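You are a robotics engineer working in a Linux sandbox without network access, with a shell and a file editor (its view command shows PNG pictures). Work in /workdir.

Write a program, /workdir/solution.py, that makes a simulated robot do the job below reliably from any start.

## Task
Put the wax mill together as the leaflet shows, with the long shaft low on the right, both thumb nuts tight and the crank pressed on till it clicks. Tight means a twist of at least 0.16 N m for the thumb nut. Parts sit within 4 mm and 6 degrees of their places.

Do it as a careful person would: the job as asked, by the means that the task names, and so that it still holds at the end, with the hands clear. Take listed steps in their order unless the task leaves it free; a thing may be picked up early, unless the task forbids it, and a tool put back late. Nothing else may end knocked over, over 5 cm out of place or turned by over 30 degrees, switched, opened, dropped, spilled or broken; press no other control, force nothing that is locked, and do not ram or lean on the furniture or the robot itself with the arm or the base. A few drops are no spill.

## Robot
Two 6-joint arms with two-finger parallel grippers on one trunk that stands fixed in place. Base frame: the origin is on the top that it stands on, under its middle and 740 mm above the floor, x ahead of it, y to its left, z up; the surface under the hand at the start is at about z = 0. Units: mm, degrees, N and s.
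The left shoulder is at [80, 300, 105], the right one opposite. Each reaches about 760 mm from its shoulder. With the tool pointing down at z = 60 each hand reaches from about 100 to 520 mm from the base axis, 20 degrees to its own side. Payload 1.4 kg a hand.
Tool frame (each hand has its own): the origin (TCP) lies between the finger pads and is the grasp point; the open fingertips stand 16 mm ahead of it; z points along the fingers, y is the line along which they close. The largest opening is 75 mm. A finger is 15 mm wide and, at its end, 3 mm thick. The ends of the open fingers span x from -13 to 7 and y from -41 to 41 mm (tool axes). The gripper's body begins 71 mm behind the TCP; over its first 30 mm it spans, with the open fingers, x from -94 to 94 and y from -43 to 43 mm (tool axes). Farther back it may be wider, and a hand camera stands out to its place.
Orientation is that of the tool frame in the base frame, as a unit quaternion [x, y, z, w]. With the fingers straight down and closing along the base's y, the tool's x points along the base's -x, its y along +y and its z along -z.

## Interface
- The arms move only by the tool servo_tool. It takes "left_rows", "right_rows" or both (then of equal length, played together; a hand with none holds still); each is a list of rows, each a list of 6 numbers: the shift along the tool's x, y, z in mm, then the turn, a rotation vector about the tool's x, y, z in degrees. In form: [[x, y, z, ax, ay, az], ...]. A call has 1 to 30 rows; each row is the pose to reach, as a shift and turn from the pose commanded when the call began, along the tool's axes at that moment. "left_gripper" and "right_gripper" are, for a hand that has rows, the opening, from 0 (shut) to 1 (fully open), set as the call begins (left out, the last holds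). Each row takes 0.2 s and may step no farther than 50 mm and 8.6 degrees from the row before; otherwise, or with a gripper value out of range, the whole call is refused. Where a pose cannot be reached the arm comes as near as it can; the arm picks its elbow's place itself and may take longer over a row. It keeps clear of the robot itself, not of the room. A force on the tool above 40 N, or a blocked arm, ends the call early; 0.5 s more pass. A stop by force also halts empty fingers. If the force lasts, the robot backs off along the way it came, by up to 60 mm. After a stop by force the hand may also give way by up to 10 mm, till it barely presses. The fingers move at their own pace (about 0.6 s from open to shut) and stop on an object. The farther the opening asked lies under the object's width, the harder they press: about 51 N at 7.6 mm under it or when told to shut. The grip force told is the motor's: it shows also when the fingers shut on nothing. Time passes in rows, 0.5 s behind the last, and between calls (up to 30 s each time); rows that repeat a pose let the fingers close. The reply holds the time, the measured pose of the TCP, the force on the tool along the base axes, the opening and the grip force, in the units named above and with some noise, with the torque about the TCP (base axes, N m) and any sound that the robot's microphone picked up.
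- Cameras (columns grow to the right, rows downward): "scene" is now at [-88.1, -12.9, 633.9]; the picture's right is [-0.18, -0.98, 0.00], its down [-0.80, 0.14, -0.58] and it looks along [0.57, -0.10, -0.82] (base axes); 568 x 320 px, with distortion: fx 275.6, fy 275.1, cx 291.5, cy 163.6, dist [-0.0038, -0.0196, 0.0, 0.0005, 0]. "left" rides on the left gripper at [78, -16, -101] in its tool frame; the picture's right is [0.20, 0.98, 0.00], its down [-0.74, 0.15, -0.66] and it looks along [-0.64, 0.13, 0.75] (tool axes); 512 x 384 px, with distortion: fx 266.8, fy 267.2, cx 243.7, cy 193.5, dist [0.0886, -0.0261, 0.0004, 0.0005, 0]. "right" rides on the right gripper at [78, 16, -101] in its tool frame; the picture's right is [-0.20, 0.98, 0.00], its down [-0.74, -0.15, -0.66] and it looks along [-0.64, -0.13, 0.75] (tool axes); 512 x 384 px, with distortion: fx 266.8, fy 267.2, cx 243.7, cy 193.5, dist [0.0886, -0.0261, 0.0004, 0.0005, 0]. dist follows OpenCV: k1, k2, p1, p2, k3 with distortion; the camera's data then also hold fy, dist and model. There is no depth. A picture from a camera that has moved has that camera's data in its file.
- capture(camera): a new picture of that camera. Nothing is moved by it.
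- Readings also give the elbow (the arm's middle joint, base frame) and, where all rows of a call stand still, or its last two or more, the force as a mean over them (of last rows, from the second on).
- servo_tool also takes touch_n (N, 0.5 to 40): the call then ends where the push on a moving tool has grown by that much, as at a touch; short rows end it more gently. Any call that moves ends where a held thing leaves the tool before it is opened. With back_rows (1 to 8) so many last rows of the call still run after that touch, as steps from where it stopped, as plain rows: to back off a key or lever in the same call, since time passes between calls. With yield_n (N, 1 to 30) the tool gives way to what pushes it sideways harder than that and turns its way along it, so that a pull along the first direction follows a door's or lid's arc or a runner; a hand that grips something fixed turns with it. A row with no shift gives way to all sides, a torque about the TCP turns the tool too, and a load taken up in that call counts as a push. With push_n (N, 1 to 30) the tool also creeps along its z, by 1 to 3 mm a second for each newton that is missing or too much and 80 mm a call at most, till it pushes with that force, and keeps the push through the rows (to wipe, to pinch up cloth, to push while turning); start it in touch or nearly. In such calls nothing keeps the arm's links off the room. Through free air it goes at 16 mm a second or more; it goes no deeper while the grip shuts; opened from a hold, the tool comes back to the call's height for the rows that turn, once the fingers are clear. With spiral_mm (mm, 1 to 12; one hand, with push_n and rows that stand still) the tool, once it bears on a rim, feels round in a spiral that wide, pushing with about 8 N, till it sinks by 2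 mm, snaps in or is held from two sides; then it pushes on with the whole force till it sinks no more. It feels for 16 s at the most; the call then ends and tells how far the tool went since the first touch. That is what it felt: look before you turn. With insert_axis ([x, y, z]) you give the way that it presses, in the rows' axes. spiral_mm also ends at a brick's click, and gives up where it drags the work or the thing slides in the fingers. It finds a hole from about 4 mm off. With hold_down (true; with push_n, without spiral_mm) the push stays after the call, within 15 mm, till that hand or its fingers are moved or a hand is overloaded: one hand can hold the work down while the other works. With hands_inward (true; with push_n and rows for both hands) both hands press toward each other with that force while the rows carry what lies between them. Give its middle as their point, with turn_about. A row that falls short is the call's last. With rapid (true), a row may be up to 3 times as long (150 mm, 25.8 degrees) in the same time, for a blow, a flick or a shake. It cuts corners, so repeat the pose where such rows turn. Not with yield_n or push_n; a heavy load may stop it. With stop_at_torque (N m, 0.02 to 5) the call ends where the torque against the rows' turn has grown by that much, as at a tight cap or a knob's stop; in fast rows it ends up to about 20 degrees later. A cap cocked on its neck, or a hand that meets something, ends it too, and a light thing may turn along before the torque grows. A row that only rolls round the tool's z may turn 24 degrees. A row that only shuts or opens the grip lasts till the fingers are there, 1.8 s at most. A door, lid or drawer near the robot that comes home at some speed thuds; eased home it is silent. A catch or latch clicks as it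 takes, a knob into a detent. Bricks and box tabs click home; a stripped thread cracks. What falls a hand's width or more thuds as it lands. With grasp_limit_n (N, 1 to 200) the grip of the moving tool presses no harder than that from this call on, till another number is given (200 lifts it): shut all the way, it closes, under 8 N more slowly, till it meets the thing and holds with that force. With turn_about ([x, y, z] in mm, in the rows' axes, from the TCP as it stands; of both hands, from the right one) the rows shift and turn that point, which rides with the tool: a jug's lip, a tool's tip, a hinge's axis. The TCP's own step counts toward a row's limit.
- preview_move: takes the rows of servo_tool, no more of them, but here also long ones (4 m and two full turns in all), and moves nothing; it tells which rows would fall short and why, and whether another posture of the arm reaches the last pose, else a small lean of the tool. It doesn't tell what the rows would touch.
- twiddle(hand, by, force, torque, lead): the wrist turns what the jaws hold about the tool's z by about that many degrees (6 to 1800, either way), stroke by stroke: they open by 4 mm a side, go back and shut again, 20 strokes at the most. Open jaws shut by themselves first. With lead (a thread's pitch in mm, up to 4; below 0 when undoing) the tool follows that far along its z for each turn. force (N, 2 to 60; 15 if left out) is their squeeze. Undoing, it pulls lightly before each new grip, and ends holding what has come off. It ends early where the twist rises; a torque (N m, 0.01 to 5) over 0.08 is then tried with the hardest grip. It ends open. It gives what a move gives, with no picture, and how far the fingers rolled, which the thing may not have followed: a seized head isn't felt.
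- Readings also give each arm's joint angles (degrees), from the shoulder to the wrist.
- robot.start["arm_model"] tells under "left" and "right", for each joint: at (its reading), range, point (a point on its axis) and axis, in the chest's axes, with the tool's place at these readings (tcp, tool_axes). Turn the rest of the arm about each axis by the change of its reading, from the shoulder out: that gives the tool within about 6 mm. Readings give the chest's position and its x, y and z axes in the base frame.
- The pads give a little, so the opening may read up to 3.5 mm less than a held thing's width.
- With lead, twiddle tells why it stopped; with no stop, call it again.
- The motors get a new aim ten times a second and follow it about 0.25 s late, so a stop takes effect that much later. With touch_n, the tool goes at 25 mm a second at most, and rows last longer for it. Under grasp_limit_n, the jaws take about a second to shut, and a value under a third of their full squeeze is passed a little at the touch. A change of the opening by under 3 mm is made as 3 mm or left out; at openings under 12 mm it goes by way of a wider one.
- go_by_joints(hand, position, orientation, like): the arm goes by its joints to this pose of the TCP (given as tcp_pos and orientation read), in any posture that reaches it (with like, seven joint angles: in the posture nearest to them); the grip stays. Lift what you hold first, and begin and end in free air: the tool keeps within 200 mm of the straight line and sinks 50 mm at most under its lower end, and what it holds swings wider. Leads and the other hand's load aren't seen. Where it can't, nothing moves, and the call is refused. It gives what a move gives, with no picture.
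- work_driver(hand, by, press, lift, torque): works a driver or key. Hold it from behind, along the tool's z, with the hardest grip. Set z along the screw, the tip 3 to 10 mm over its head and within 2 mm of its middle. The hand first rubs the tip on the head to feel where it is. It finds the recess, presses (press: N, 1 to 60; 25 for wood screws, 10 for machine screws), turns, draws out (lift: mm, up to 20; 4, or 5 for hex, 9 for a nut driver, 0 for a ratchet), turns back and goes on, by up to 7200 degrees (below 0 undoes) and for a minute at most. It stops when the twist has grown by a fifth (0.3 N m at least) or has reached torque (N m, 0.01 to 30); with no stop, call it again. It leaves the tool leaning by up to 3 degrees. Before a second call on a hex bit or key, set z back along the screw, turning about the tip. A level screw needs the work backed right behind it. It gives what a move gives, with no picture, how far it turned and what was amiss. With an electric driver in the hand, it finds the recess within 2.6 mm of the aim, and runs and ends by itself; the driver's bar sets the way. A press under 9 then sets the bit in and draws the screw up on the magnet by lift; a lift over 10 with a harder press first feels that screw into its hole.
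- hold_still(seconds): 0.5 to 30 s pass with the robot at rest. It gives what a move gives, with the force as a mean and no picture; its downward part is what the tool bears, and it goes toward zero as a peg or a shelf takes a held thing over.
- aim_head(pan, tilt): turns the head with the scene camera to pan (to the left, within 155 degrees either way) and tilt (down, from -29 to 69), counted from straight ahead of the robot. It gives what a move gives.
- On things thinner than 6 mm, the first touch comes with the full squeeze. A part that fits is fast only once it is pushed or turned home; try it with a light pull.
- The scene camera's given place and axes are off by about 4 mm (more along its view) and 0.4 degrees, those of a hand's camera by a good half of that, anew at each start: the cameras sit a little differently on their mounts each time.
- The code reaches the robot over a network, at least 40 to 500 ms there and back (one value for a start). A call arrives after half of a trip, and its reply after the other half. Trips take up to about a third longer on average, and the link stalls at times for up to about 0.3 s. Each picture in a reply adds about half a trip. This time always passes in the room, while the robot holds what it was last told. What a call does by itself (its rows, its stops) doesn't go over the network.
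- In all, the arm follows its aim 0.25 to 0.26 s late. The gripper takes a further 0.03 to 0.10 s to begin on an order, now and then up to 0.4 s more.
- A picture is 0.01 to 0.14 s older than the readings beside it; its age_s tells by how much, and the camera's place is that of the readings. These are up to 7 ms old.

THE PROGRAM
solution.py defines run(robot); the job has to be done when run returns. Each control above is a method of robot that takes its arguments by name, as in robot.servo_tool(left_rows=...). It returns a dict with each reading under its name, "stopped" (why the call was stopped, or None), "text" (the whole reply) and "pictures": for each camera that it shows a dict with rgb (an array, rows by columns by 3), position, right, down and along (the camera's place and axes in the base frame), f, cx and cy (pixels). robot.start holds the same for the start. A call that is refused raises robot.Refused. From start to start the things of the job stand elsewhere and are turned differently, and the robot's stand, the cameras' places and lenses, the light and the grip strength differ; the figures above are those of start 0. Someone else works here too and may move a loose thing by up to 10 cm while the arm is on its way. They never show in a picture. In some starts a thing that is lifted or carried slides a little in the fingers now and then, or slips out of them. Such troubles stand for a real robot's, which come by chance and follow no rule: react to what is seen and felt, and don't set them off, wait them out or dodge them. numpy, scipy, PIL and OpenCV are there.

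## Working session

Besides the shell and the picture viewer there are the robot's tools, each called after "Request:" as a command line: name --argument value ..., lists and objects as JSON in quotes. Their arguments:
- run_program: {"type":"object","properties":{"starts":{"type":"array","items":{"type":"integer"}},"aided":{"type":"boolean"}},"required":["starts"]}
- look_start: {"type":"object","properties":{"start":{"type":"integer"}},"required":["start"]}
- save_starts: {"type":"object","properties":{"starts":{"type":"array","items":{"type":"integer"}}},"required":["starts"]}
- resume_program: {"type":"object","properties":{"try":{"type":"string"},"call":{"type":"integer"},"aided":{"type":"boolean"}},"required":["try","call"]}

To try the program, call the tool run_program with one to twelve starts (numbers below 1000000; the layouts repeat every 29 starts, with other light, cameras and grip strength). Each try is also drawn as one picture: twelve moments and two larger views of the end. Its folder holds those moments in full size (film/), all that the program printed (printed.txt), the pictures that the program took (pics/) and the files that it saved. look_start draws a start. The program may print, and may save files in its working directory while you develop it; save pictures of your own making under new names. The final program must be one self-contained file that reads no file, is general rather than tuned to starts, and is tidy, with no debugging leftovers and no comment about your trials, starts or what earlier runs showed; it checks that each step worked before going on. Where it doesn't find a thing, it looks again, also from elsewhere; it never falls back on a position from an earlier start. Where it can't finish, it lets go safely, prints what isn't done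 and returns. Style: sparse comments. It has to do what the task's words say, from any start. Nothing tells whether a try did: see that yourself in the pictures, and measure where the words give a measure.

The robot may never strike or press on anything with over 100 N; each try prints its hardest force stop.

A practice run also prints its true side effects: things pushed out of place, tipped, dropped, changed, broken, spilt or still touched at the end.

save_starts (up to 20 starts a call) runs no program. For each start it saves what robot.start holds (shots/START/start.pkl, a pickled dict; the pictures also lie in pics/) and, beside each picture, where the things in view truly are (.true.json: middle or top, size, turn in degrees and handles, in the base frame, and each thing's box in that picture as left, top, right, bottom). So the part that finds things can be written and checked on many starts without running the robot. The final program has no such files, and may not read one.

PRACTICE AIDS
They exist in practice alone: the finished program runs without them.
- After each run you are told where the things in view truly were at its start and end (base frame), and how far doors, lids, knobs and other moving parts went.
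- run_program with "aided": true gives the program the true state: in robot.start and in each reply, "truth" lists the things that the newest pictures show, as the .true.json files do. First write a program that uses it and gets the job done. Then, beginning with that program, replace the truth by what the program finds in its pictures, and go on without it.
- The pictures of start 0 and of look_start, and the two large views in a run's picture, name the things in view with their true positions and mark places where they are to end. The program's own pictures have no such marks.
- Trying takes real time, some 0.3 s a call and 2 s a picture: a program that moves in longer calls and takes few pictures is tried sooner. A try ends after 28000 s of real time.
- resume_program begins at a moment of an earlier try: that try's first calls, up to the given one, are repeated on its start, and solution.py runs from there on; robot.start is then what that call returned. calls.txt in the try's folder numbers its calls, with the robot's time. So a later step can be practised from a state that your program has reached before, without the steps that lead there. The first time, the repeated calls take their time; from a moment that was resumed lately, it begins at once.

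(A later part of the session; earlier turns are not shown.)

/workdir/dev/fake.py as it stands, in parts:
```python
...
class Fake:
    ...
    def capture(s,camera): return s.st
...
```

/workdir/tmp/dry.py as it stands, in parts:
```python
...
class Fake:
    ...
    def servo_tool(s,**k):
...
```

```bash
cd /workdir; cat src/k_job.py
```

```text
from j_hands import *


# ---------------------------------------------------------------- the job

STEPS = [("trough", 1), ("long", 1), ("short", 1), ("block", 1), ("block", -1), ("bridge", 1),
         ("nut", 1), ("nut", -1), ("board", 1), ("crank", 1)]
STROKE, THREAD_PITCH = 100, 1.25
TIGHT, TIGHT_ENOUGH = 0.33, 0.24
FEATHER_GRIP, LIGHT_GRIP, FIRM_GRIP = 8, 15, 45
HANDLE = np.array([HANDLE_X, -46, 0])


def seat(kind, side):
    """Where a part belongs in the mill."""
    at = dict(trough=(0, 0, BASE_TOP), long=(0, 0, SHAFT_Z), short=(0, 0, SHAFT_Z + 44),
              block=(0, side * CHEEK_Y, BLOCK_Z), bridge=(0, 0, BRIDGE_Z), board=(PIN_X, 0, BRACKET_TOP),
              nut=(side * STUD_X, side * CHEEK_Y, NUT_Z), crank=(0, SHOULDER_Y, SHAFT_Z))
    return pose(at[kind], rot(EY * 90 * (kind == "crank")))


class Job(Handler):
    def survey(self):
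        self.search("frame")
        if not self.of_kind("frame"):
            raise Trouble("the frame was not found")
        for arm in self.arms:
            self.calibrate(arm)
        self.find_all()

    def find_all(self):
        for kind in COUNT:
            if kind in self.missing():
                self.search(kind)

    def miss(self, thing, side):
        """A part's shift and turn from its seat, in the mill's axes."""
        S, P = seat(thing.kind, side), inv(self.frame.T) @ self.place(thing)
        if thing.kind in (*ROUND, "crank"):
            axis = ROUND.get(thing.kind, EY)
            return np.r_[(P - S)[:3, 3], np.degrees(np.cross(axis, P[:3, :3] @ axis))]
        return min((untwist(inv(S) @ P @ turn) for turn in SYMMETRIES[thing.kind]), key=lambda d: norm(d[3:]))

    def sits(self, thing, side):
        miss = self.miss(thing, side) / (1 + 0.15 * thing.refits)
        if thing.kind in (*IN_CRADLE, "trough"):
            miss[1] /= 2
        return norm(miss[:3]) < 3.3 and norm(miss[3:]) < 4.5

    def look_from_afar(self, thing):
        """Looks at a part in the mill from a good place; tells whether it is there, or None if it is hidden."""
        place = self.vantage(self.arms, sample_points(thing, thing.T), lambda along: 3 * np.abs(along[:, 2] + 0.55),
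                             (170, 220, 270), [thing])
        if place:
            view = self.look_from(place)
            self.observe(view, self.frame)
            turns = spins(1, np.arange(30, 360, 30)) if thing.kind == "crank" else []
            return self.track([view], thing, SHAKES, rivals=[(thing.T @ T, spread([1, 2, 1, 1, 12, 1])) for T in turns])[0]

    def choose(self, kind, side):
        """A part of a kind that is not yet fitted; one that was lost over its seat is sought there first."""
        home = self.frame.T @ seat(kind, side)
        if kind in self.missing() and norm((self.last_seen.get(kind, np.zeros(3)) - home[:3, 3])[:2]) < 40:
            thing = Thing(kind, home)
            self.attach(thing, home, [1] * 6)
            if self.look_from_afar(thing):
                self.things.append(thing)
                thing.placed = self.sits(thing, side) and kind not in ("nut", "crank")
        if all(t.fitted for t in self.of_kind(kind)):
            self.search(kind)
        loose = [t for t in self.of_kind(kind) if not t.fitted]
        if not loose:
            raise Trouble(f"the {kind} was not found")
        return max(loose, key=lambda t: (lowest(kind, t.T) > 4, side * t.T[1, 3]))

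    def fetch(self, thing, side):
        """Takes a part so that it can be fitted, laying it down in between where that is needed."""
        for _ in range(6):
            self.pick(thing, side)
            thing.plan = self.plan(thing, side)
            if thing.plan.approach.frame:
                return thing.plan.approach
            self.lay_down(thing, thing.plan.approach)
        raise Trouble(f"the {thing.kind} could not be taken the right way")

    # ------------------------------------------------------------ parts that are set in

    def shortfall(self, thing, approach):
        return (approach.way[2] - self.place(thing))[:3, 3] @ approach.direction

    def nudge(self, thing, approach, advance):
        """Moves the command on along the way, and against what the part is seen to be off its line."""
        arm, P, goal, way = thing.hand, self.place(thing), approach.way[2], approach.direction
        off = (goal - P)[:3, 3] - way * self.shortfall(thing, approach)
        turn = np.degrees(np.cross(P[:3, 1], goal[:3, 1])) if thing.kind == "crank" else rotvec(goal @ inv(P))
        aim = shifted(turned(arm.true(arm.aim), 0.8 * turn, P[:3, 3]), 0.5 * off + advance * way)
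        stopped = self.press(arm, aim, aim, step=max(3, advance / 4))["stopped"]
        self.inspect(arm, True)
        return stopped

    def lower(self, thing, approach):
        """Leads a part along the last stretch, by short steps while it may catch on a rim; tells what is left."""
        arm, length = thing.hand, norm((approach.way[2] - approach.way[1])[:3, 3])
        left, stalls = self.shortfall(thing, approach), 0
        for _ in range(12):
            if left < 1.2 or stalls > (0 if left < 2.5 else 2):
                break
            step = min(left + 2.5 + 2 * stalls, 6.5 if length - left < 8 else 11 if stalls else 30)
            self.nudge(thing, approach, step - (arm.true(arm.aim) - arm.true())[:3, 3] @ approach.direction)
            before, left = left, self.shortfall(thing, approach)
            stalls = stalls + 1 if before - left < 1.5 else 0
        return left

    def feel_round(self, thing, approach):
        arm = thing.hand
        self.grip(arm, None, push_n=8, spiral_mm=4, insert_axis=(approach.direction @ arm.true()[:3, :3]).tolist())
        arm.aim = arm.read
        self.inspect(arm, True)

    def insert(self, thing, approach, short=3.0):
        for attempt in range(4):
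            left = self.lower(thing, approach)
            if left > short and attempt % 2:
                self.feel_round(thing, approach)
                left = self.lower(thing, approach)
            if left <= short:
                return
            self.press(thing.hand, pose(-2 * approach.direction) @ approach.way[1] @ inv(thing.T))
            self.align(thing, approach, 1)
        raise Trouble(f"the {thing.kind} did not go in")

    def set_in(self, thing, approach):
        self.insert(thing, approach)
        thing.placed = True
        self.let_go(thing, approach.exits)

    def check_seat(self, thing, side, arm):
        """Makes sure that a part which was let go sits in its place."""
        home = self.frame.T @ pose(EY * self.miss(thing, side)[1]) @ seat(thing.kind, side)
        self.attach(thing, home, [1] * 6)
        if arm and any(self.track(self.look_at_mill(arm), thing, SHAKES)) and self.sits(thing, side):
            return
        self.attach(thing, home, [1] * 6)
        self.expect(thing)
        if not self.sits(thing, side):
            thing.placed, thing.refits = False, thing.refits + 1
            raise Trouble(f"the {thing.kind} does not sit in its place")

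    def expect(self, thing):
        if self.look_from_afar(thing) is False:
            self.upset(thing)
            self.forget(thing)
            raise Trouble(f"the {thing.kind} has left its place")

    # ------------------------------------------------------------ nuts

    def stroke(self, thing, height, first, last):
        """The tool's poses as it turns a nut at a height from one angle to another."""
        start = thing.plan.approach.stops[2].copy()
        start[2, 3] = height
        angles = np.linspace(first, last, int(abs(last - first) / 8) + 2)
        return self.frame.T @ start @ spins(2, -angles) @ (inv(thing.T) if thing.hand else thing.grasp.T)

    def stroke_angle(self, thing):
        return -yaw_of(thing.plan.arm.true() @ inv(self.stroke(thing, NUT_Z, 0, 0)[0]))

    def start_nut(self, thing, approach):
        """Turns a nut onto its stud and keeps hold of it until a light pull shows that the thread has caught."""
        arm = thing.hand
        for _ in range(4):
            self.press(arm, self.stroke(thing, STUD_TOP - 3, 0, 0)[0], step=2)
            self.play(arm, self.stroke(thing, STUD_TOP - 3, 0, STROKE), pressing=True)
            self.inspect(arm, True)
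            if self.caught(thing):
                thing.placed = True
                return self.loose_hold(thing)
            self.play(arm, self.stroke(thing, STUD_TOP + 4, STROKE, 0))
            self.align(thing, approach, 1)
        raise Trouble("the nut did not catch the thread")

    def caught(self, thing):
        arm, low = thing.hand, thing.hand.true()
        self.press(arm, pose(7 * EZ) @ low)
        if arm.true()[2, 3] - low[2, 3] < 3.5:
            self.press(arm, low)
            return True
        return False

    def tighten(self, thing, side, arm):
        """Runs a nut down in a light grip, then turns it in a firm one until two strokes in a row meet the torque."""
        home = self.frame.T @ seat("nut", side)
        self.attach(thing, pose(EZ * max(self.miss(thing, side)[2], 0)) @ home, [0.3, 0.3, 1, 0.2, 0.2, 0.1])
        if not arm:
            arm = thing.plan.arm
            self.go(arm, self.stroke(thing, thing.T[2, 3], 0, 0)[0] @ STANDOFF, thing.grasp.opening)
            self.look_at_mill(arm)
            self.straight(arm, self.stroke(thing, thing.T[2, 3], 0, 0)[0], step=12)
            self.settle(arm, self.stroke(thing, thing.T[2, 3], 0, 0)[0], 1.2)
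        stops = 0
        for count in range(45):
            above = max(self.miss(thing, side)[2], 0)
            self.reach_back(arm, thing, NUT_Z + above, count % 3 == 0)
            firm = above < 1.5 or count > 18
            self.grip(arm, 0, grasp_limit_n=HARDEST if count > 30 else FIRM_GRIP if firm else LIGHT_GRIP)
            if abs(arm.opening - thing.grasp.width) > 4:
                self.grip(arm, 44)
                self.upset(thing)
                self.forget(thing)
                raise Trouble("the nut is not on its stud")
            stopped = self.turn_nut(arm, thing, NUT_Z + above - 0.5, firm and (TIGHT_ENOUGH if count > 30 else TIGHT))
            stopped &= above < 3
            stops = stops + 1 if stopped and (not stops or self.stroke_angle(thing) < 50) else int(stopped)
            if stops == 2:
                return self.leave(arm, thing, thing.plan.approach.exits)
        raise Trouble("the nut did not get tight")

    def reach_back(self, arm, thing, height, look):
        arm.way_out = [arm.true() @ STANDOFF]
        self.run_free(arm, [arm.true(between(arm.read, arm.aim, 0.5))] * 3
                      + list(self.stroke(thing, height, self.stroke_angle(thing), 0)), opening=44, pressing=True)
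        arm.way_out = [arm.true() @ STANDOFF]
        if look:
            self.track(self.look_at_mill(arm), thing, [spread([0.1, 0.1, 1, 0.1, 0.1, 0])])

    def turn_nut(self, arm, thing, height, torque):
        """One stroke; tells whether the torque stopped it."""
        reply = self.play(arm, self.stroke(thing, height, 0, STROKE)[1:], pressing=True,
                          **dict(stop_at_torque=torque) if torque else {})
        thing.T = shifted(thing.T, -EZ * THREAD_PITCH * self.stroke_angle(thing) / 360 * (height > NUT_Z - 0.5))
        return bool(reply["stopped"]) and "torque" in reply["stopped"]

    # ------------------------------------------------------------ crank

    def press_on(self, thing, approach):
        """Slips the crank onto the shaft and pushes, keeping it straight, until it is heard to click."""
        arm, self.clicks = thing.hand, 0
        self.insert(thing, approach, 9)
        for _ in range(22):
            if self.clicks or self.nudge(thing, approach, 4):
                break
        self.relax(arm)
        if not self.clicks:
            raise Trouble("the crank did not click")
        self.inspect(arm, True)
        thing.placed = True
        self.let_go(thing, approach.exits)

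    def spin(self, thing):
        """The turn that would bring the crank's arm straight down."""
        x, _, z = (inv(self.frame.T) @ thing.T)[:3, 0]
        return np.degrees(np.arctan2(x, -z))

    def on_shaft(self, thing, spin, play):
        return self.frame.T @ pose(EY * play) @ seat("crank", 1) @ spins(1, -spin)

    def winding(self, thing, angle):
        """An arm and the tool's poses that take the handle round by an angle and draw the shaft back; else None."""
        shares, play = np.linspace(0, 1, int(abs(angle) / 7) + 2), self.miss(thing, 1)[1]
        cranks = np.array([self.on_shaft(thing, self.spin(thing) - angle * share, play - np.clip(play, 0, 3) * share)
                           for share in shares])
        pitch, first, last = box(range(15, 66, 10), range(-60, 61, 15), range(-60, 61, 15)).T
        leans = np.array([pose(R=tool_axes(90, lean)) for lean in pitch])
        ways = self.frame.T @ spins(1, first[:, None] + np.outer(last - first, shares)) @ leans[:, None]
        ways[..., :3, 3] = cranks[:, :3] @ np.r_[HANDLE, 1] - 9 * ways[..., :3, 2]
        ways = np.concatenate([ways[:, :1] @ STANDOFF, ways, ways[:, -1:] @ STANDOFF], 1)
        room = np.array([backward(arm.base, ways)[1].min(1) for arm in self.arms])
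        costs = (abs(first) + abs(last) + abs(last - first - angle) + 2 * abs(pitch - 35)) / 60 + 30 / np.maximum(room, 1)
        costs = np.where(room > 3, costs + [shunning(arm, ways[:, 1]) + 0 * pitch for arm in self.arms], np.inf)

        def crowded(a, k):
            arm, way, least = self.arms[a], ways[k], 3.0
            checks = [(way[-2:], 36, [(CRANK_ARM, cranks[-1])]), (way[:2], 44, [(CRANK_ARM, cranks[0])])]
            checks += [([T], 30, [(CRANK_ARM, C)]) for T, C in zip(way[1:-1:3], cranks[::3])]
            others = self.obstacles(arm, [thing]) + self.zones(arm, way[-2])
            for stops, opening, bodies in [(way[-2:], 36, others), *checks, (way, 40, others)]:
                if least > 0.7:
                    least = min(least, self.slack(arm, stops, opening, bodies))
            return crowding(least, 0.7)

        if best := best_of(costs, crowded, 300)[0]:
            return self.arms[best[0]], ways[best[1]]

    def wind(self, thing, arm, way):
        """Takes the handle round; it rolls in the light grip."""
        self.attempt = arm, way[1]
        if norm(untwist(inv(way[0]) @ arm.true())) > 3:
            self.go(arm, way[0], 44)
        way = inv(self.frame.T) @ way
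        self.look_at_mill(arm)
        way = self.frame.T @ way
        arm.way_out = [way[0]]
        self.straight(arm, way[1], step=12, opening=44)
        self.grip(arm, 0, grasp_limit_n=FEATHER_GRIP)
        arm.way_out = []
        self.play(arm, [*way[2:-1], way[-2]], pressing=True)
        arm.way_out = [arm.true() @ STANDOFF]
        self.settle(arm, way[-2], 1.2, 2)
        self.relax(arm)
        self.grip(arm, 36)
        self.withdraw(arm)

    def hang(self, thing, side, arm):
        """Turns the crank until its arm hangs down."""
        spin = self.spin(thing)
        for count in range(7):
            self.attach(thing, self.on_shaft(thing, spin, np.clip(self.miss(thing, side)[1], -3, 3)), [0.7] * 6)
            doubts = [spread([0.3, 2, 0.3, 0.3, turn, 0.3]) for turn in (3, 12)]
            if not (arm and any(self.track(self.look_at_mill(arm), thing, doubts, 0.4))):
                self.expect(thing)
            spin = self.spin(thing)
            if abs(spin) < 2 + count / 2:
                return
            for angle in (spin, spin / 2, spin - 360 * np.sign(spin)):
                if found := self.winding(thing, angle):
                    arm, spin = found[0], spin - angle
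                    self.wind(thing, *found)
                    break
            else:
                break
        raise Trouble("the crank does not hang down")

    # ------------------------------------------------------------ the order of work

    def fit(self, kind, side):
        begin = dict(nut=self.start_nut, crank=self.press_on).get(kind, self.set_in)
        complete = dict(nut=self.tighten, crank=self.hang).get(kind, self.check_seat)
        thing, arm = self.choose(kind, side), None
        if thing.refits and not thing.placed:
            thing.placed, thing.refits = self.sits(thing, side), thing.refits + 1
        if not thing.placed:
            approach = self.fetch(thing, side)
            arm = thing.hand
            self.bring(thing, approach)
            begin(thing, approach)
        complete(thing, side, arm)
        self.attach(thing, thing.T, [0.7] * 6)
        thing.fitted = True

    def recover(self):
        """Gets both hands free and into the open."""
        for arm in self.arms:
            if not arm.load and arm.squeeze > 3 and arm.opening > 1:
                self.grip(arm, arm.opening + 12)
            try:
                self.withdraw(arm)
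            except Trouble:
                if thing := arm.load:
                    approach = thing.plan.approach
                    thing.placed = bool(approach.frame) and norm((self.place(thing) - approach.way[2])[:3, 3]) < 12
                    self.let_go(thing, BACK_OUT)
            if arm.load:
                self.lay_down(arm.load, self.plan(arm.load, 1, stopover=True).approach)

    def persist(self, step, *arguments):
        """Tries a step until it works, shunning what failed; now and then the loose parts are sought anew."""
        for attempt in range(10):
            self.attempt = None
            try:
                self.recover()
                if attempt % 4 == 3 and arguments:
                    for thing in [t for t in self.things if t.kind in TAKEN and lowest(t.kind, t.T) < 4]:
                        self.forget(thing)
                    self.find_all()
                step(*arguments)
                return True
            except (Trouble, np.linalg.LinAlgError) as trouble:
                self.report(trouble)
                if self.attempt:
                    self.attempt[0].shunned.append(self.attempt[1])
        return False

    def report(self, trouble):
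        print(f"Trying again: {trouble}.")

    def work(self):
        done = 0
        if self.persist(self.survey):
            while done < len(STEPS) and self.persist(self.fit, *STEPS[done]):
                done += 1
        self.persist(lambda: [self.park(arm) for arm in self.arms])
        print("Not done: " + ", ".join(kind for kind, _ in STEPS[done:]) if STEPS[done:] else "The mill is assembled.")


TAKEN = {kind for kind, _ in STEPS}


def run(robot):
    Job(robot).work()
```

```bash
cd /workdir; cat dev/harness.py; cat tmp/ed.py tmp/show.sh tmp/dryall.sh; ls runs
```

```text
import sys, os, pickle, time, traceback, glob
sys.path[:0]=['/workdir/src','/workdir/dev','/workdir/tmp']
import importlib
from k_job import *
import k_job
from viz import overlay, truth_pose
np.set_printoptions(linewidth=200,suppress=True,precision=1)
from viz import NAMED
NAME={id(v):k for k,v in NAMED.items()}
def _named(k): return NAMED[k]
Shape.__reduce__=lambda s:(_named,(NAME[id(s)],))
class Tap:
    limit=2200
    def __init__(s,robot,n=0):
        s.robot=robot; s.start=robot.start; s.Refused=robot.Refused; s.n=n; s.t=robot.start['time_s']; s.truth=robot.start.get('truth'); s.out=open('calls.log','w')
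    def __getattr__(s,name):
        def f(**k):
            if s.t>s.limit: raise TimeoutError
            try: r=getattr(s.robot,name)(**k)
            except s.Refused as e:
                print('REFUSED',name,e); raise
            s.n+=1; s.t=r.get('time_s',s.t); s.truth=r.get('truth',s.truth); s.last=r
            h=[h for h in HANDS if h+'_rows' in k or k.get('hand')==h]
            line='%d %.1f %s '%(s.n,s.t,name)+' '.join('%s=%s'%(a,len(b) if a.endswith('rows') and a!='back_rows' else np.round(b,2) if not isinstance(b,str) else b) for a,b in k.items())
            for x in h: line+=' | %s F%s M%s o%.1f g%.0f'%(r[x+'_tcp_pos'],r[x+'_force'],r[x+'_wrist_torque'],r[x+'_opening'],r[x+'_gripper_force'])
            extra=[l for l in r['text'].split('\n') if l and 'joints allow' not in l and not any(l.startswith(p) for p in('time_s','left_','right_','chest','head pan','truth','stops so far'))]
            s.out.write(line+' '+' '.join(extra)[:400]+'\n'); s.out.flush()
            if (r.get('stopped') and 'stop_at_torque' not in k) or 'heard' in r['text']: print('  !',s.n,' '.join(extra)[:110])
            return r
        return f
class Dev(Job):
    views=None; tracking=False; verbose=True; side=1; step=0
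    def log(s,*a):
        with open('log.txt','a') as f: print(*a,file=f)
    def say(s,*a): s.log('[%d %.0fs]'%(s.robot.n,s.robot.t),*a)
    def tell(s,*a): s.say(*a); print('[%d %.0fs]'%(s.robot.n,s.robot.t),*a,flush=True)
    def flush(s,keep=0):
        s.views=s.views or []
        while len(s.views)>keep:
            v=s.views.pop(0); os.makedirs('ov',exist_ok=True)
            pickle.dump(dict(pic=v.pic,eye=v.eye.hand,items=[(t.kind,T) for t,T in v.drawn.items()],others=[(t.kind,T) for t,T in v.all],white=s.white.get(v.eye),truth=v.truth,state=v.state,label=v.label,prior=v.prior),open('ov/%04d.pkl'%v.n,'wb'))
    def shot(s,eye,picture):
        s.flush(1); v=super().shot(eye,picture); v.drawn={}; v.truth=s.robot.truth; v.n=s.robot.n; v.pic=picture; v.label=''; v.prior=[]; s.views.append(v)
        v.state=pickle.dumps({k:x for k,x in s.__dict__.items() if k not in('robot','views')})
        v.all=[(t,s.seen_from(v,t)) for t in s.things]
        return v
    def match(s,view,thing,others=None):
        m=super().match(view,thing,others); m['thing']=thing; m['view']=view
        m['T0']=s.seen_from(view,thing)
        if thing is not s.trial and m['length']>0:
            view.prior.append((thing.kind,m['T0'],m['before'],m['share'],[(NAME[id(a)],T) for a,T in (s.in_view(view,thing) if others is None else others) if id(a) in NAME]))
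            if m['length']>0: view.label+=' %s%d'%(thing.kind[:3],100*m['share'])
        return m
    def accept(s,m):
        super().accept(m); v=m['view']; t=m['thing']
        v.drawn[t]=s.seen_from(v,t)
        if s.verbose and not s.tracking: s.log('    %d %s %s sh%.2f len%d d%s sd%s'%(v.n,v.eye.hand[0],t.kind,m['share'],m['length'],m['d'],np.sqrt(np.diag(m['after']))))
    def add(s,kind,T,view):
        n=len(s.things); super().add(kind,T,view); s.say('add',kind,T[:2,3],round(yaw_of(T)),'up',T[2,:3],len(s.things)>n)
    def plan(s,thing,side,**k):
        p=super().plan(thing,side,**k); g=p.grasp.T; w=p.approach.way[2]
        s.say('plan',thing.kind,p.arm.hand,'w',p.grasp.width,'pad',apply(g,8*EZ),'z',g[:3,2].round(2).tolist(),'final c%.1f'%p.approach.cost if p.approach.frame else 'hop %s'%w[:2,3])
        return p
    def inspect(s,arm,*a,**k):
        t=arm.load; r=super().inspect(arm,*a,**k); P=inv(s.frame.T)@s.place(t)
        s.say('held',t.kind,'at',P[:3,3],'miss',s.miss(t,s.side)[3:],'TRUE',s.true_of(t)); return r
    def true_of(s,t):
        tr=s.robot.truth
        if not tr: return ''
        tr=tr['things'] if isinstance(tr,dict) else tr
        c=apply(s.place(t),(t.shape.low+t.shape.high)/2)
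        near=[x for x in tr if truth_pose(x)[0]==t.kind]
        if not near: return '-'
        x=min(near,key=lambda x:norm(c-x['centre'])); F=s.frame.T[:3,3]; F0=np.array([round((F[0]+2)/50)*50-2,round(F[1]/50)*50,0])
        return '%s yaw %s tilt %s err %s'%(np.array(x['centre'])-F0,x['yaw'],x['tilt'],(c-F)-(np.array(x['centre'])-F0))
    def track(s,views,t,*a,**k):
        s.tracking=True; T0=t.T; r=super().track(views,t,*a,**k); s.tracking=False
        views=[v for v in views if v]
        for v in views:
            if any(r): v.drawn[t]=s.seen_from(v,t)
        s.log('    %d track %s %s'%(s.robot.n,t.kind,r),*['%s:%s'%(v.eye.hand[0],'/'.join('%d'%(100*p[3]) for p in v.prior if p[0]==t.kind)) for v in views],'moved',untwist(inv(T0)@t.T))
        if not t.hand and t.placed: s.say('check',t.kind,r,s.miss(t,s.side),'TRUE',s.true_of(t))
        return r
    def route(s,arm,goal,opening):
        t0=time.process_time(); w=super().route(arm,goal,opening)
        if arm.load:
            P=forward(arm.base,joint_lines(w,12))[0]@arm.load.T; z=np.array([lowest(arm.load.kind,T) for T in P]); d=norm(np.diff(P[:,:3,3],axis=0),axis=1)
            s.say('route',arm.load.kind,'low' if len(w)>4 else 'SWAY','len %.0f high %.0f max %.0f minx %.0f t %.1f'%(d.sum(),d[z[1:]>75].sum(),z.max(),P[:,0,3].min(),time.process_time()-t0))
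        return w
    def post_watch(s,t,ap):
        super().post_watch(t,ap); o=s.other(t.hand); C=o.true()@o.mount
        s.say('watch',o.watching,o.hand,C[:3,3]-s.frame.T[:3,3],C[:3,2].round(2).tolist())
        if not o.watching: s.tell('no watcher for',t.kind)
    def turn_nut(s,arm,t,height,firm):
        r=super().turn_nut(arm,t,height,firm); d=arm.true()[:3,3]-t.T[:3,3]; M=arm.torque[2]+np.cross(d,arm.force)[2]/1000
        (s.tell if r else s.say)('stroke h%.1f firm %.2f angle %.0f M %.2f g%.0f'%(height,firm,s.stroke_angle(t),M,arm.squeeze),r); return r
    def wind(s,t,arm,way):
        s.say('wind',arm.hand,'spin %.0f'%s.spin(t),len(way),'z',way[1][:3,2].round(2).tolist(),way[-1][:3,2].round(2).tolist()); super().wind(t,arm,way)
    def hang(s,t,*a):
        b=s.spin(t); super().hang(t,*a); s.tell('hung %.0f -> %.0f'%(b,s.spin(t)))
    def report(s,e): s.tell('TROUBLE',e,[f.name for f in traceback.extract_tb(e.__traceback__)][2:][-4:])
    def bring(s,thing,approach): super().bring(thing,approach); s.checkpoint('at_%s%d'%(thing.kind,s.side),thing=thing,approach=approach)
    def checkpoint(s,name,**extra):
        s.flush(); d={k:v for k,v in s.__dict__.items() if k!='robot'}
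        pickle.dump((d,s.robot.n,dict(extra,step=s.step)),open('ck_%s.pkl'%name,'wb')); s.say('CHECKPOINT',name)
def load(robot,path,cls=Dev):
    d,n,extra=pickle.load(open(path,'rb'))
    job=cls.__new__(cls); job.__dict__.update(d); job.robot=Tap(robot,n)
    return job,extra
def main(robot,resume=None,steps=STEPS,then=None,cls=Dev,first=None):
    job=None
    try:
        if resume:
            job,extra=load(robot,resume,cls); start=extra['step']
            if first: first(job,extra); start+=1
        else:
            job=cls(Tap(robot)); start=0
            if not job.persist(job.survey): return
            if job.missing(): job.tell('missing',job.missing())
        for i in range(start,len(steps)):
            job.step=i; job.checkpoint(str(i)); job.side=steps[i][1]; job.say('STEP',steps[i])
            if not job.persist(job.fit,*steps[i]): job.tell('GAVE UP',steps[i]); break
            t=min((t for t in job.of_kind(steps[i][0]) if t.fitted),key=lambda t:norm(job.miss(t,job.side)[:3]))
            job.say('miss',t.kind,job.miss(t,job.side))
        job.checkpoint('end')
        if then: then(job)
        job.persist(lambda:[job.park(a) for a in job.arms])
    except Trouble as e: print('TROUBLE',e,[f.name for f in traceback.extract_tb(e.__traceback__)][1:])
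    except Exception: traceback.print_exc(file=sys.stdout,limit=-3)
    if job: job.flush(); job.tell('end')

def replay(run,n):
    """world state before picture n of a run, and that picture's view"""
    d=pickle.load(open('/workdir/runs/%s/ov/%04d.pkl'%(run,n),'rb'))
    W=Job.__new__(Job); W.__dict__.update(pickle.loads(d['state']))
    eye=W.head if d['eye']=='scene' else W.arms[HANDS.index(d['eye'])]
    return W,W.shot(eye,d['pic']),d

def which(robot,*paths):
    """the checkpoint whose readings match those that the program starts with"""
    def err(p):
        d=pickle.load(open(p,'rb'))[0]
        return sum(norm(a.read[:3,3]-robot.start[a.hand+'_tcp_pos']) for a in d['arms'])
    ps=[q for p in paths for q in glob.glob('/workdir/runs/'+p)]
    p=min(ps,key=err); print('resume',p[14:],round(err(p),1)); return p
def start_number(robot):
    def err(p): return norm(np.subtract(pickle.load(open(p,'rb'))['pictures']['scene']['position'],robot.start['pictures']['scene']['position']))
    p=min(glob.glob('/workdir/shots/*/start.pkl'),key=err)
    return int(p.split('/')[-2]) if err(p)<.3 else None
def sub(path,*pairs):
    s=open(path).read()
    for a,b in zip(pairs[::2],pairs[1::2]):
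        assert s.count(a)==1,(path,s.count(a),a[:70]); s=s.replace(a,b)
    open(path,'w').write(s)
def span(path,a,b,new):
    s=open(path).read(); assert s.count(a)==1,(path,a); i=s.index(a); j=len(s) if b is None else s.index(b,i+1)
    open(path,'w').write(s[:i]+new+s[j:])
#!/bin/bash
# show.sh run from to : merged log and calls
r=/workdir/runs/$1
( grep -v capture $r/calls.log | sed 's/left joints.*//; s/right joints.*//; s/servo_tool //; s/^\([0-9]*\) /\1 0 C /'; sed 's/^ *\[*\([0-9]*\) /\1 1 /' $r/log.txt ) | sort -s -n -k1,1 -k2,2 | awk -v a=$2 -v b=$3 '$1>=a && $1<=b {$2=""; print}' | grep -v "${4:-XXXX}" | cut -c1-190
for n in $@; do mkdir -p tmp/dry$n; DRY=/workdir/tmp/dry$n ./py tmp/dry.py "[$n]" | grep -v "stroke\|made up\|watcher\|-> 0\| end" | tr "\n" " "; grep "plan.*hop" tmp/dry$n/log.txt | cut -d" " -f4 | uniq | tr "\n" " "; echo; done
002_start1
003_start2
004_start2
005_start2
006_start2
007_start2
008_start2
008_start5
009_start0
009_start2
010_start0
010_start2
011_start0
012_start0
012_start10
012_start11
012_start18
012_start2
012_start5
013_start11
014_start11
015_start0
015_start10
015_start11
015_start13
015_start14
015_start16
015_start18
015_start2
015_start3
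015_start4
015_start5
015_start7
016_start13
017_start18
018_start0
018_start6
019_start0
019_start1
019_start12
019_start17
019_start19
019_start2
019_start3
019_start4
019_start5
019_start7
019_start8
019_start9
021_start30
```

```bash
cd /workdir; cp solution.py tmp/fallback_021.py.bak; cmp solution.py tmp/fallback_021.py && echo same
cat > solution.py <<'E'
import time, sys
sys.path[:0]=['/workdir/dev']
from harness import *
def run(robot):
    t=time.time()
    for i in range(6): robot.servo_tool(left_rows=[[0,0,(-1)**i*5,0,0,0]]*3)
    print('servo',(time.time()-t)/6); t=time.time()
    for i in range(6): robot.capture(camera='left')
    print('capture',(time.time()-t)/6); t=time.time()
    robot.hold_still(seconds=10); print('hold10',time.time()-t)
E
uptime; grep -n "plan crank\|held crank\|TROUBLE" runs/019_start0/log.txt | cut -c1-170 | head -60
```

```text
same
 09:39:36 up  7:12,  0 users,  load average: 0.09, 0.30, 0.25
289:[210 402s] TROUBLE the bridge slipped out of the fingers ['travel', 'run_free', 'play', 'call']
297:[217 417s] TROUBLE the bridge is not where it was ['fetch', 'pick', 'stays', 'confirm']
304:[224 434s] TROUBLE the bridge is not where it was ['fetch', 'pick', 'stays', 'confirm']
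323:[251 499s] TROUBLE the bridge is not where it was ['fetch', 'pick', 'stays', 'confirm']
334:[267 539s] TROUBLE the bridge is not where it was ['fetch', 'pick', 'stays', 'confirm']
345:[283 578s] TROUBLE the bridge is not where it was ['fetch', 'pick', 'stays', 'confirm']
355:[299 619s] TROUBLE the bridge is not where it was ['fetch', 'pick', 'stays', 'confirm']
373:[326 684s] TROUBLE the bridge is not where it was ['fetch', 'pick', 'stays', 'confirm']
438:[390 810s] TROUBLE the nut has slid in the fingers ['bring', 'bring', 'align']
653:[610 1352s] TROUBLE no free way for the right arm ['go', 'travel', 'route', 'route']
707:[643 1420s] plan crank right w 26 pad [ 57.7 -42.4   0.9] z [0.0, 0.42, -0.91] final c4.7
714:[652 1444s] held crank at [ -46.6 -197.3   41.6] miss [ -0.1   0.  -25.8] TRUE [ -38. -242.   41.] yaw -27.0 tilt 90 err [ 4.4 -2.3  0.5]
715:[652 1444s] plan crank right w 26 pad [ 57.9 -42.8   0.3] z [0.0, 0.43, -0.91] final c4.7
721:[656 1455s] held crank at [  -3.1 -138.    87.2] miss [-0.4  0.  -0.2] TRUE [  15. -175.  109.] yaw 0.0 tilt 89 err [ 4.  -0.1  0.1]
725:[659 1460s] held crank at [  -0.  -138.9   90. ] miss [ 0.2 -0.   0.2] TRUE [  17. -175.  112.] yaw -1.0 tilt 90 err [ 4.9 -1.  -0.1]
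729:[662 1465s] held crank at [  -1.5 -113.5   89.9] miss [-0.4  0.   0.7] TRUE [  16. -150.  112.] yaw 0.0 tilt 90 err [ 4.3 -0.2  0.1]
733:[665 1470s] held crank at [   1.9 -111.6   91. ] miss [ 0.1  0.  -0.3] TRUE [  19. -149.  113.] yaw -1.0 tilt 90 err [ 4.   0.2 -0. ]
737:[668 1475s] held crank at [   0.6 -112.6   90.4] miss [-0.  0.  0.] TRUE [  18. -149.  113.] yaw -1.0 tilt 90 err [ 4.  -0.7 -0.6]
742:[671 1480s] held crank at [  -0.4 -108.1   89.7] miss [-0.1  0.   0.3] TRUE [  17. -145.  112.] yaw 0.0 tilt 90 err [ 4.1 -0.  -0.3]
746:[674 1485s] held crank at [   0.8 -103.6   89.6] miss [-0.4  0.   0. ] TRUE [  18. -140.  112.] yaw 0.0 tilt 90 err [ 4.  -0.6 -0.2]
750:[677 1490s] held crank at [  1.2 -96.9  89.7] miss [-1.1  0.  -0.5] TRUE [  18. -134.  112.] yaw 0.0 tilt 89 err [4.  0.3 0.4]
754:[680 1495s] held crank at [  0.6 -96.   89.7] miss [-0.4  0.  -0.3] TRUE [  18. -133.  112.] yaw -1.0 tilt 90 err [ 3.6 -0.  -0.1]
758:[683 1500s] held crank at [  1.1 -95.5  89.5] miss [-0.5  0.  -0.2] TRUE [  18. -132.  112.] yaw 0.0 tilt 90 err [ 4.1 -0.4 -0.1]
762:[686 1505s] held crank at [  0.9 -94.5  89.7] miss [-0.3  0.   0.4] TRUE [  18. -132.  112.] yaw 0.0 tilt 90 err [ 4.3  0.7 -0.1]
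766:[689 1510s] held crank at [  1.3 -94.5  89.7] miss [-0.4  0.   0.3] TRUE [  19. -131.  112.] yaw 0.0 tilt 90 err [ 3.6 -0.3 -0.1]
770:[692 1515s] held crank at [  1.4 -94.5  89.5] miss [-0.5  0.   0.2] TRUE [  19. -131.  112.] yaw 0.0 tilt 90 err [ 3.6 -0.3 -0.1]
774:[695 1520s] held crank at [  1.7 -94.6  89.5] miss [-0.5  0.   0.2] TRUE [  19. -131.  112.] yaw 0.0 tilt 90 err [ 3.7 -0.5 -0.1]
778:[698 1525s] held crank at [  1.3 -94.5  89.6] miss [-0.6  0.   0.2] TRUE [  18. -131.  112.] yaw 0.0 tilt 90 err [ 4.3 -0.3  0.1]
782:[701 1530s] held crank at [  1.4 -94.4  89.5] miss [-0.6  0.   0.2] TRUE [  18. -131.  112.] yaw 0.0 tilt 90 err [ 4.4 -0.2  0.1]
786:[704 1534s] held crank at [  1.4 -94.7  89.5] miss [-0.5  0.  -0.2] TRUE [  18. -132.  112.] yaw 0.0 tilt 90 err [4.  0.3 0.2]
790:[707 1540s] held crank at [  1.1 -94.4  89.9] miss [-0.1  0.  -0.2] TRUE [  17. -132.  113.] yaw -1.0 tilt 90 err [ 4.4  0.5 -0.5]
794:[710 1545s] held crank at [  0.9 -94.5  90.1] miss [-0.   0.  -0.5] TRUE [  17. -132.  113.] yaw -1.0 tilt 91 err [ 3.9  0.2 -0.2]
799:[713 1550s] held crank at [  0.6 -94.9  90.3] miss [-0.   0.  -0.8] TRUE [  16. -132.  113.] yaw -2.0 tilt 91 err [ 4.  -0.3  0.2]
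804:[716 1556s] held crank at [  0.6 -96.4  90.6] miss [-0.2  0.  -1.6] TRUE [  16. -133.  113.] yaw -2.0 tilt 90 err [ 3.3 -1.   0.9]
805:[717 1561s] TROUBLE the crank did not click ['press_on']
806:[718 1563s] plan crank right w 26 pad [ 57.9 -43.2   1.2] z [-0.01, 0.28, -0.96] hop [ 412.4 -251.2]
809:[721 1576s] held crank at [  53.3 -204.4   42.8] miss [ -1.1   0.  -57.3] TRUE [  15. -231.   44.] yaw -92.0 tilt 89 err [ 3.9 -0.7 -0.9]
810:[725 1583s] plan crank right w 26 pad [ 57.7 -50.4   0.9] z [0.0, 0.42, -0.91] final c3.3
815:[733 1596s] held crank at [  56.3 -199.7   40.6] miss [ -0.3   0.  -57.2] TRUE [  17. -226.   40.] yaw -92.0 tilt 89 err [ 4.5 -0.7  0.6]
816:[733 1596s] plan crank right w 26 pad [ 57.9 -51.6   0.7] z [0.01, 0.42, -0.91] final c3.3
822:[737 1607s] held crank at [   0.5 -140.2   89.3] miss [-0.6  0.  -0. ] TRUE [  28. -177.   95.] yaw 0.0 tilt 89 err [ 4.1 -0.1 -0.3]
826:[740 1612s] held crank at [  -0.3 -112.1   91.4] miss [-0.   0.   0.5] TRUE [  27. -149.   97.] yaw 0.0 tilt 90 err [ 4.2  0.2 -0.8]
830:[743 1616s] held crank at [  -0.1 -111.8   88.3] miss [ 0.2 -0.   0. ] TRUE [  27. -149.   93.] yaw 0.0 tilt 90 err [4.1 0.2 0. ]
834:[746 1621s] held crank at [   0.8 -112.2   90.7] miss [-0.   0.   0.1] TRUE [  28. -150.   96.] yaw -1.0 tilt 90 err [ 4.1  0.9 -0.4]
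839:[749 1626s] held crank at [   0.3 -106.3   89.9] miss [ 0.   0.  -0.3] TRUE [  26. -144.   95.] yaw -1.0 tilt 89 err [ 5.1  0.6 -0.3]
843:[752 1630s] held crank at [   0.7 -102.    90. ] miss [-0.4  0.  -0.2] TRUE [  27. -139.   96.] yaw -1.0 tilt 89 err [ 4.6  0.  -0.8]
847:[755 1635s] held crank at [  0.7 -95.7  89.3] miss [-0.8  0.   0.5] TRUE [  28. -133.   95.] yaw 0.0 tilt 89 err [ 3.9  0.7 -0.2]
851:[758 1640s] held crank at [  0.6 -95.   89.3] miss [ 0.  -0.   0.3] TRUE [  28. -132.   95.] yaw 0.0 tilt 90 err [ 3.7  0.2 -0.7]
855:[761 1644s] held crank at [  0.5 -94.7  89.3] miss [-0.3  0.   0.6] TRUE [  28. -132.   95.] yaw 0.0 tilt 90 err [ 3.8  0.6 -0.4]
859:[764 1650s] held crank at [  0.6 -94.5  89.3] miss [-0.2  0.   0.4] TRUE [  28. -132.   95.] yaw 0.0 tilt 90 err [ 3.7  0.7 -0.6]
863:[767 1654s] held crank at [  0.7 -94.3  89.3] miss [-0.1  0.   0.3] TRUE [  28. -132.   95.] yaw 0.0 tilt 90 err [ 3.7  0.9 -0.5]
867:[770 1659s] held crank at [  0.5 -94.4  89.5] miss [-0.   0.   0.4] TRUE [  28. -132.   95.] yaw 0.0 tilt 90 err [ 3.6  0.8 -0.3]
871:[773 1664s] held crank at [  0.6 -94.7  89.3] miss [-0.2  0.   0.3] TRUE [  28. -132.   95.] yaw 0.0 tilt 90 err [ 3.7  0.6 -0.2]
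875:[776 1668s] held crank at [  0.8 -94.7  89.7] miss [-0.3  0.   0.4] TRUE [  28. -132.   96.] yaw 0.0 tilt 90 err [ 3.8  0.5 -0.7]
879:[779 1673s] held crank at [  0.6 -95.1  89.9] miss [-0.5  0.   0. ] TRUE [  27. -132.   96.] yaw -1.0 tilt 89 err [ 4.4 -0.  -0.1]
883:[782 1678s] held crank at [  1.  -95.4  90. ] miss [-0.6  0.  -0.5] TRUE [  27. -133.   97.] yaw -1.0 tilt 89 err [ 4.4  0.4 -0.8]
887:[785 1683s] held crank at [  1.3 -96.   89.7] miss [-1.   0.  -0.9] TRUE [  27. -133.   97.] yaw -1.0 tilt 89 err [ 4.5 -0.2 -0.6]
891:[788 1687s] held crank at [  1.5 -95.9  89.8] miss [-0.9  0.  -0.9] TRUE [  27. -134.   97.] yaw -1.0 tilt 89 err [ 4.6  0.8 -0.5]
895:[791 1692s] held crank at [  1.4 -98.4  89.8] miss [-2.2  0.  -0.9] TRUE [  27. -135.   98.] yaw -1.0 tilt 88 err [ 4.4 -0.5 -0.3]
896:[792 1696s] TROUBLE the crank did not click ['press_on']
```

Request:
run_program --starts '[0]'

```text
start 0: the program ran to its end; ended at 22 s after 13 calls; force stops 0; side effects: none; picture: runs/022_start0/film.png
truly, at the start (base frame, mm): copper trough middle [485.0, 151.0, 23.0], turned 81.0 degrees; long shaft roller middle [268.0, 225.0, 30.0], turned 90.0 degrees; short shaft roller middle [358.0, 240.0, 30.0], turned -90.0 degrees; bearing block middle [258.0, -195.0, 15.0], turned -16.0 degrees; bearing block middle [189.0, 30.0, 15.0], turned 56.0 degrees; bridge plate middle [447.0, -315.0, 14.0], turned 89.0 degrees; feed board middle [451.0, -98.0, 6.0], turned -106.0 degrees; thumb nut middle [344.0, -466.0, 9.0], turned -66.0 degrees; mill crank middle [311.0, -293.0, 13.0], turned -27.0 degrees; leaflet middle [634.0, -271.0, 133.0], turned -95.0 degrees
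truly, at the end (base frame, mm): copper trough middle [485.0, 151.0, 23.0], turned 81.0 degrees; long shaft roller middle [268.0, 225.0, 30.0], turned 90.0 degrees; short shaft roller middle [358.0, 240.0, 30.0], turned -90.0 degrees; bearing block middle [258.0, -195.0, 15.0], turned -16.0 degrees; bearing block middle [189.0, 30.0, 15.0], turned 56.0 degrees; bridge plate middle [447.0, -315.0, 14.0], turned 89.0 degrees; feed board middle [451.0, -98.0, 6.0], turned -106.0 degrees; thumb nut middle [344.0, -466.0, 9.0], turned -66.0 degrees; mill crank middle [311.0, -293.0, 13.0], turned -27.0 degrees; leaflet middle [634.0, -271.0, 133.0], turned -95.0 degrees
servo 2.6538846095403037
capture 1.8194079399108887
hold10 14.12083101272583
```

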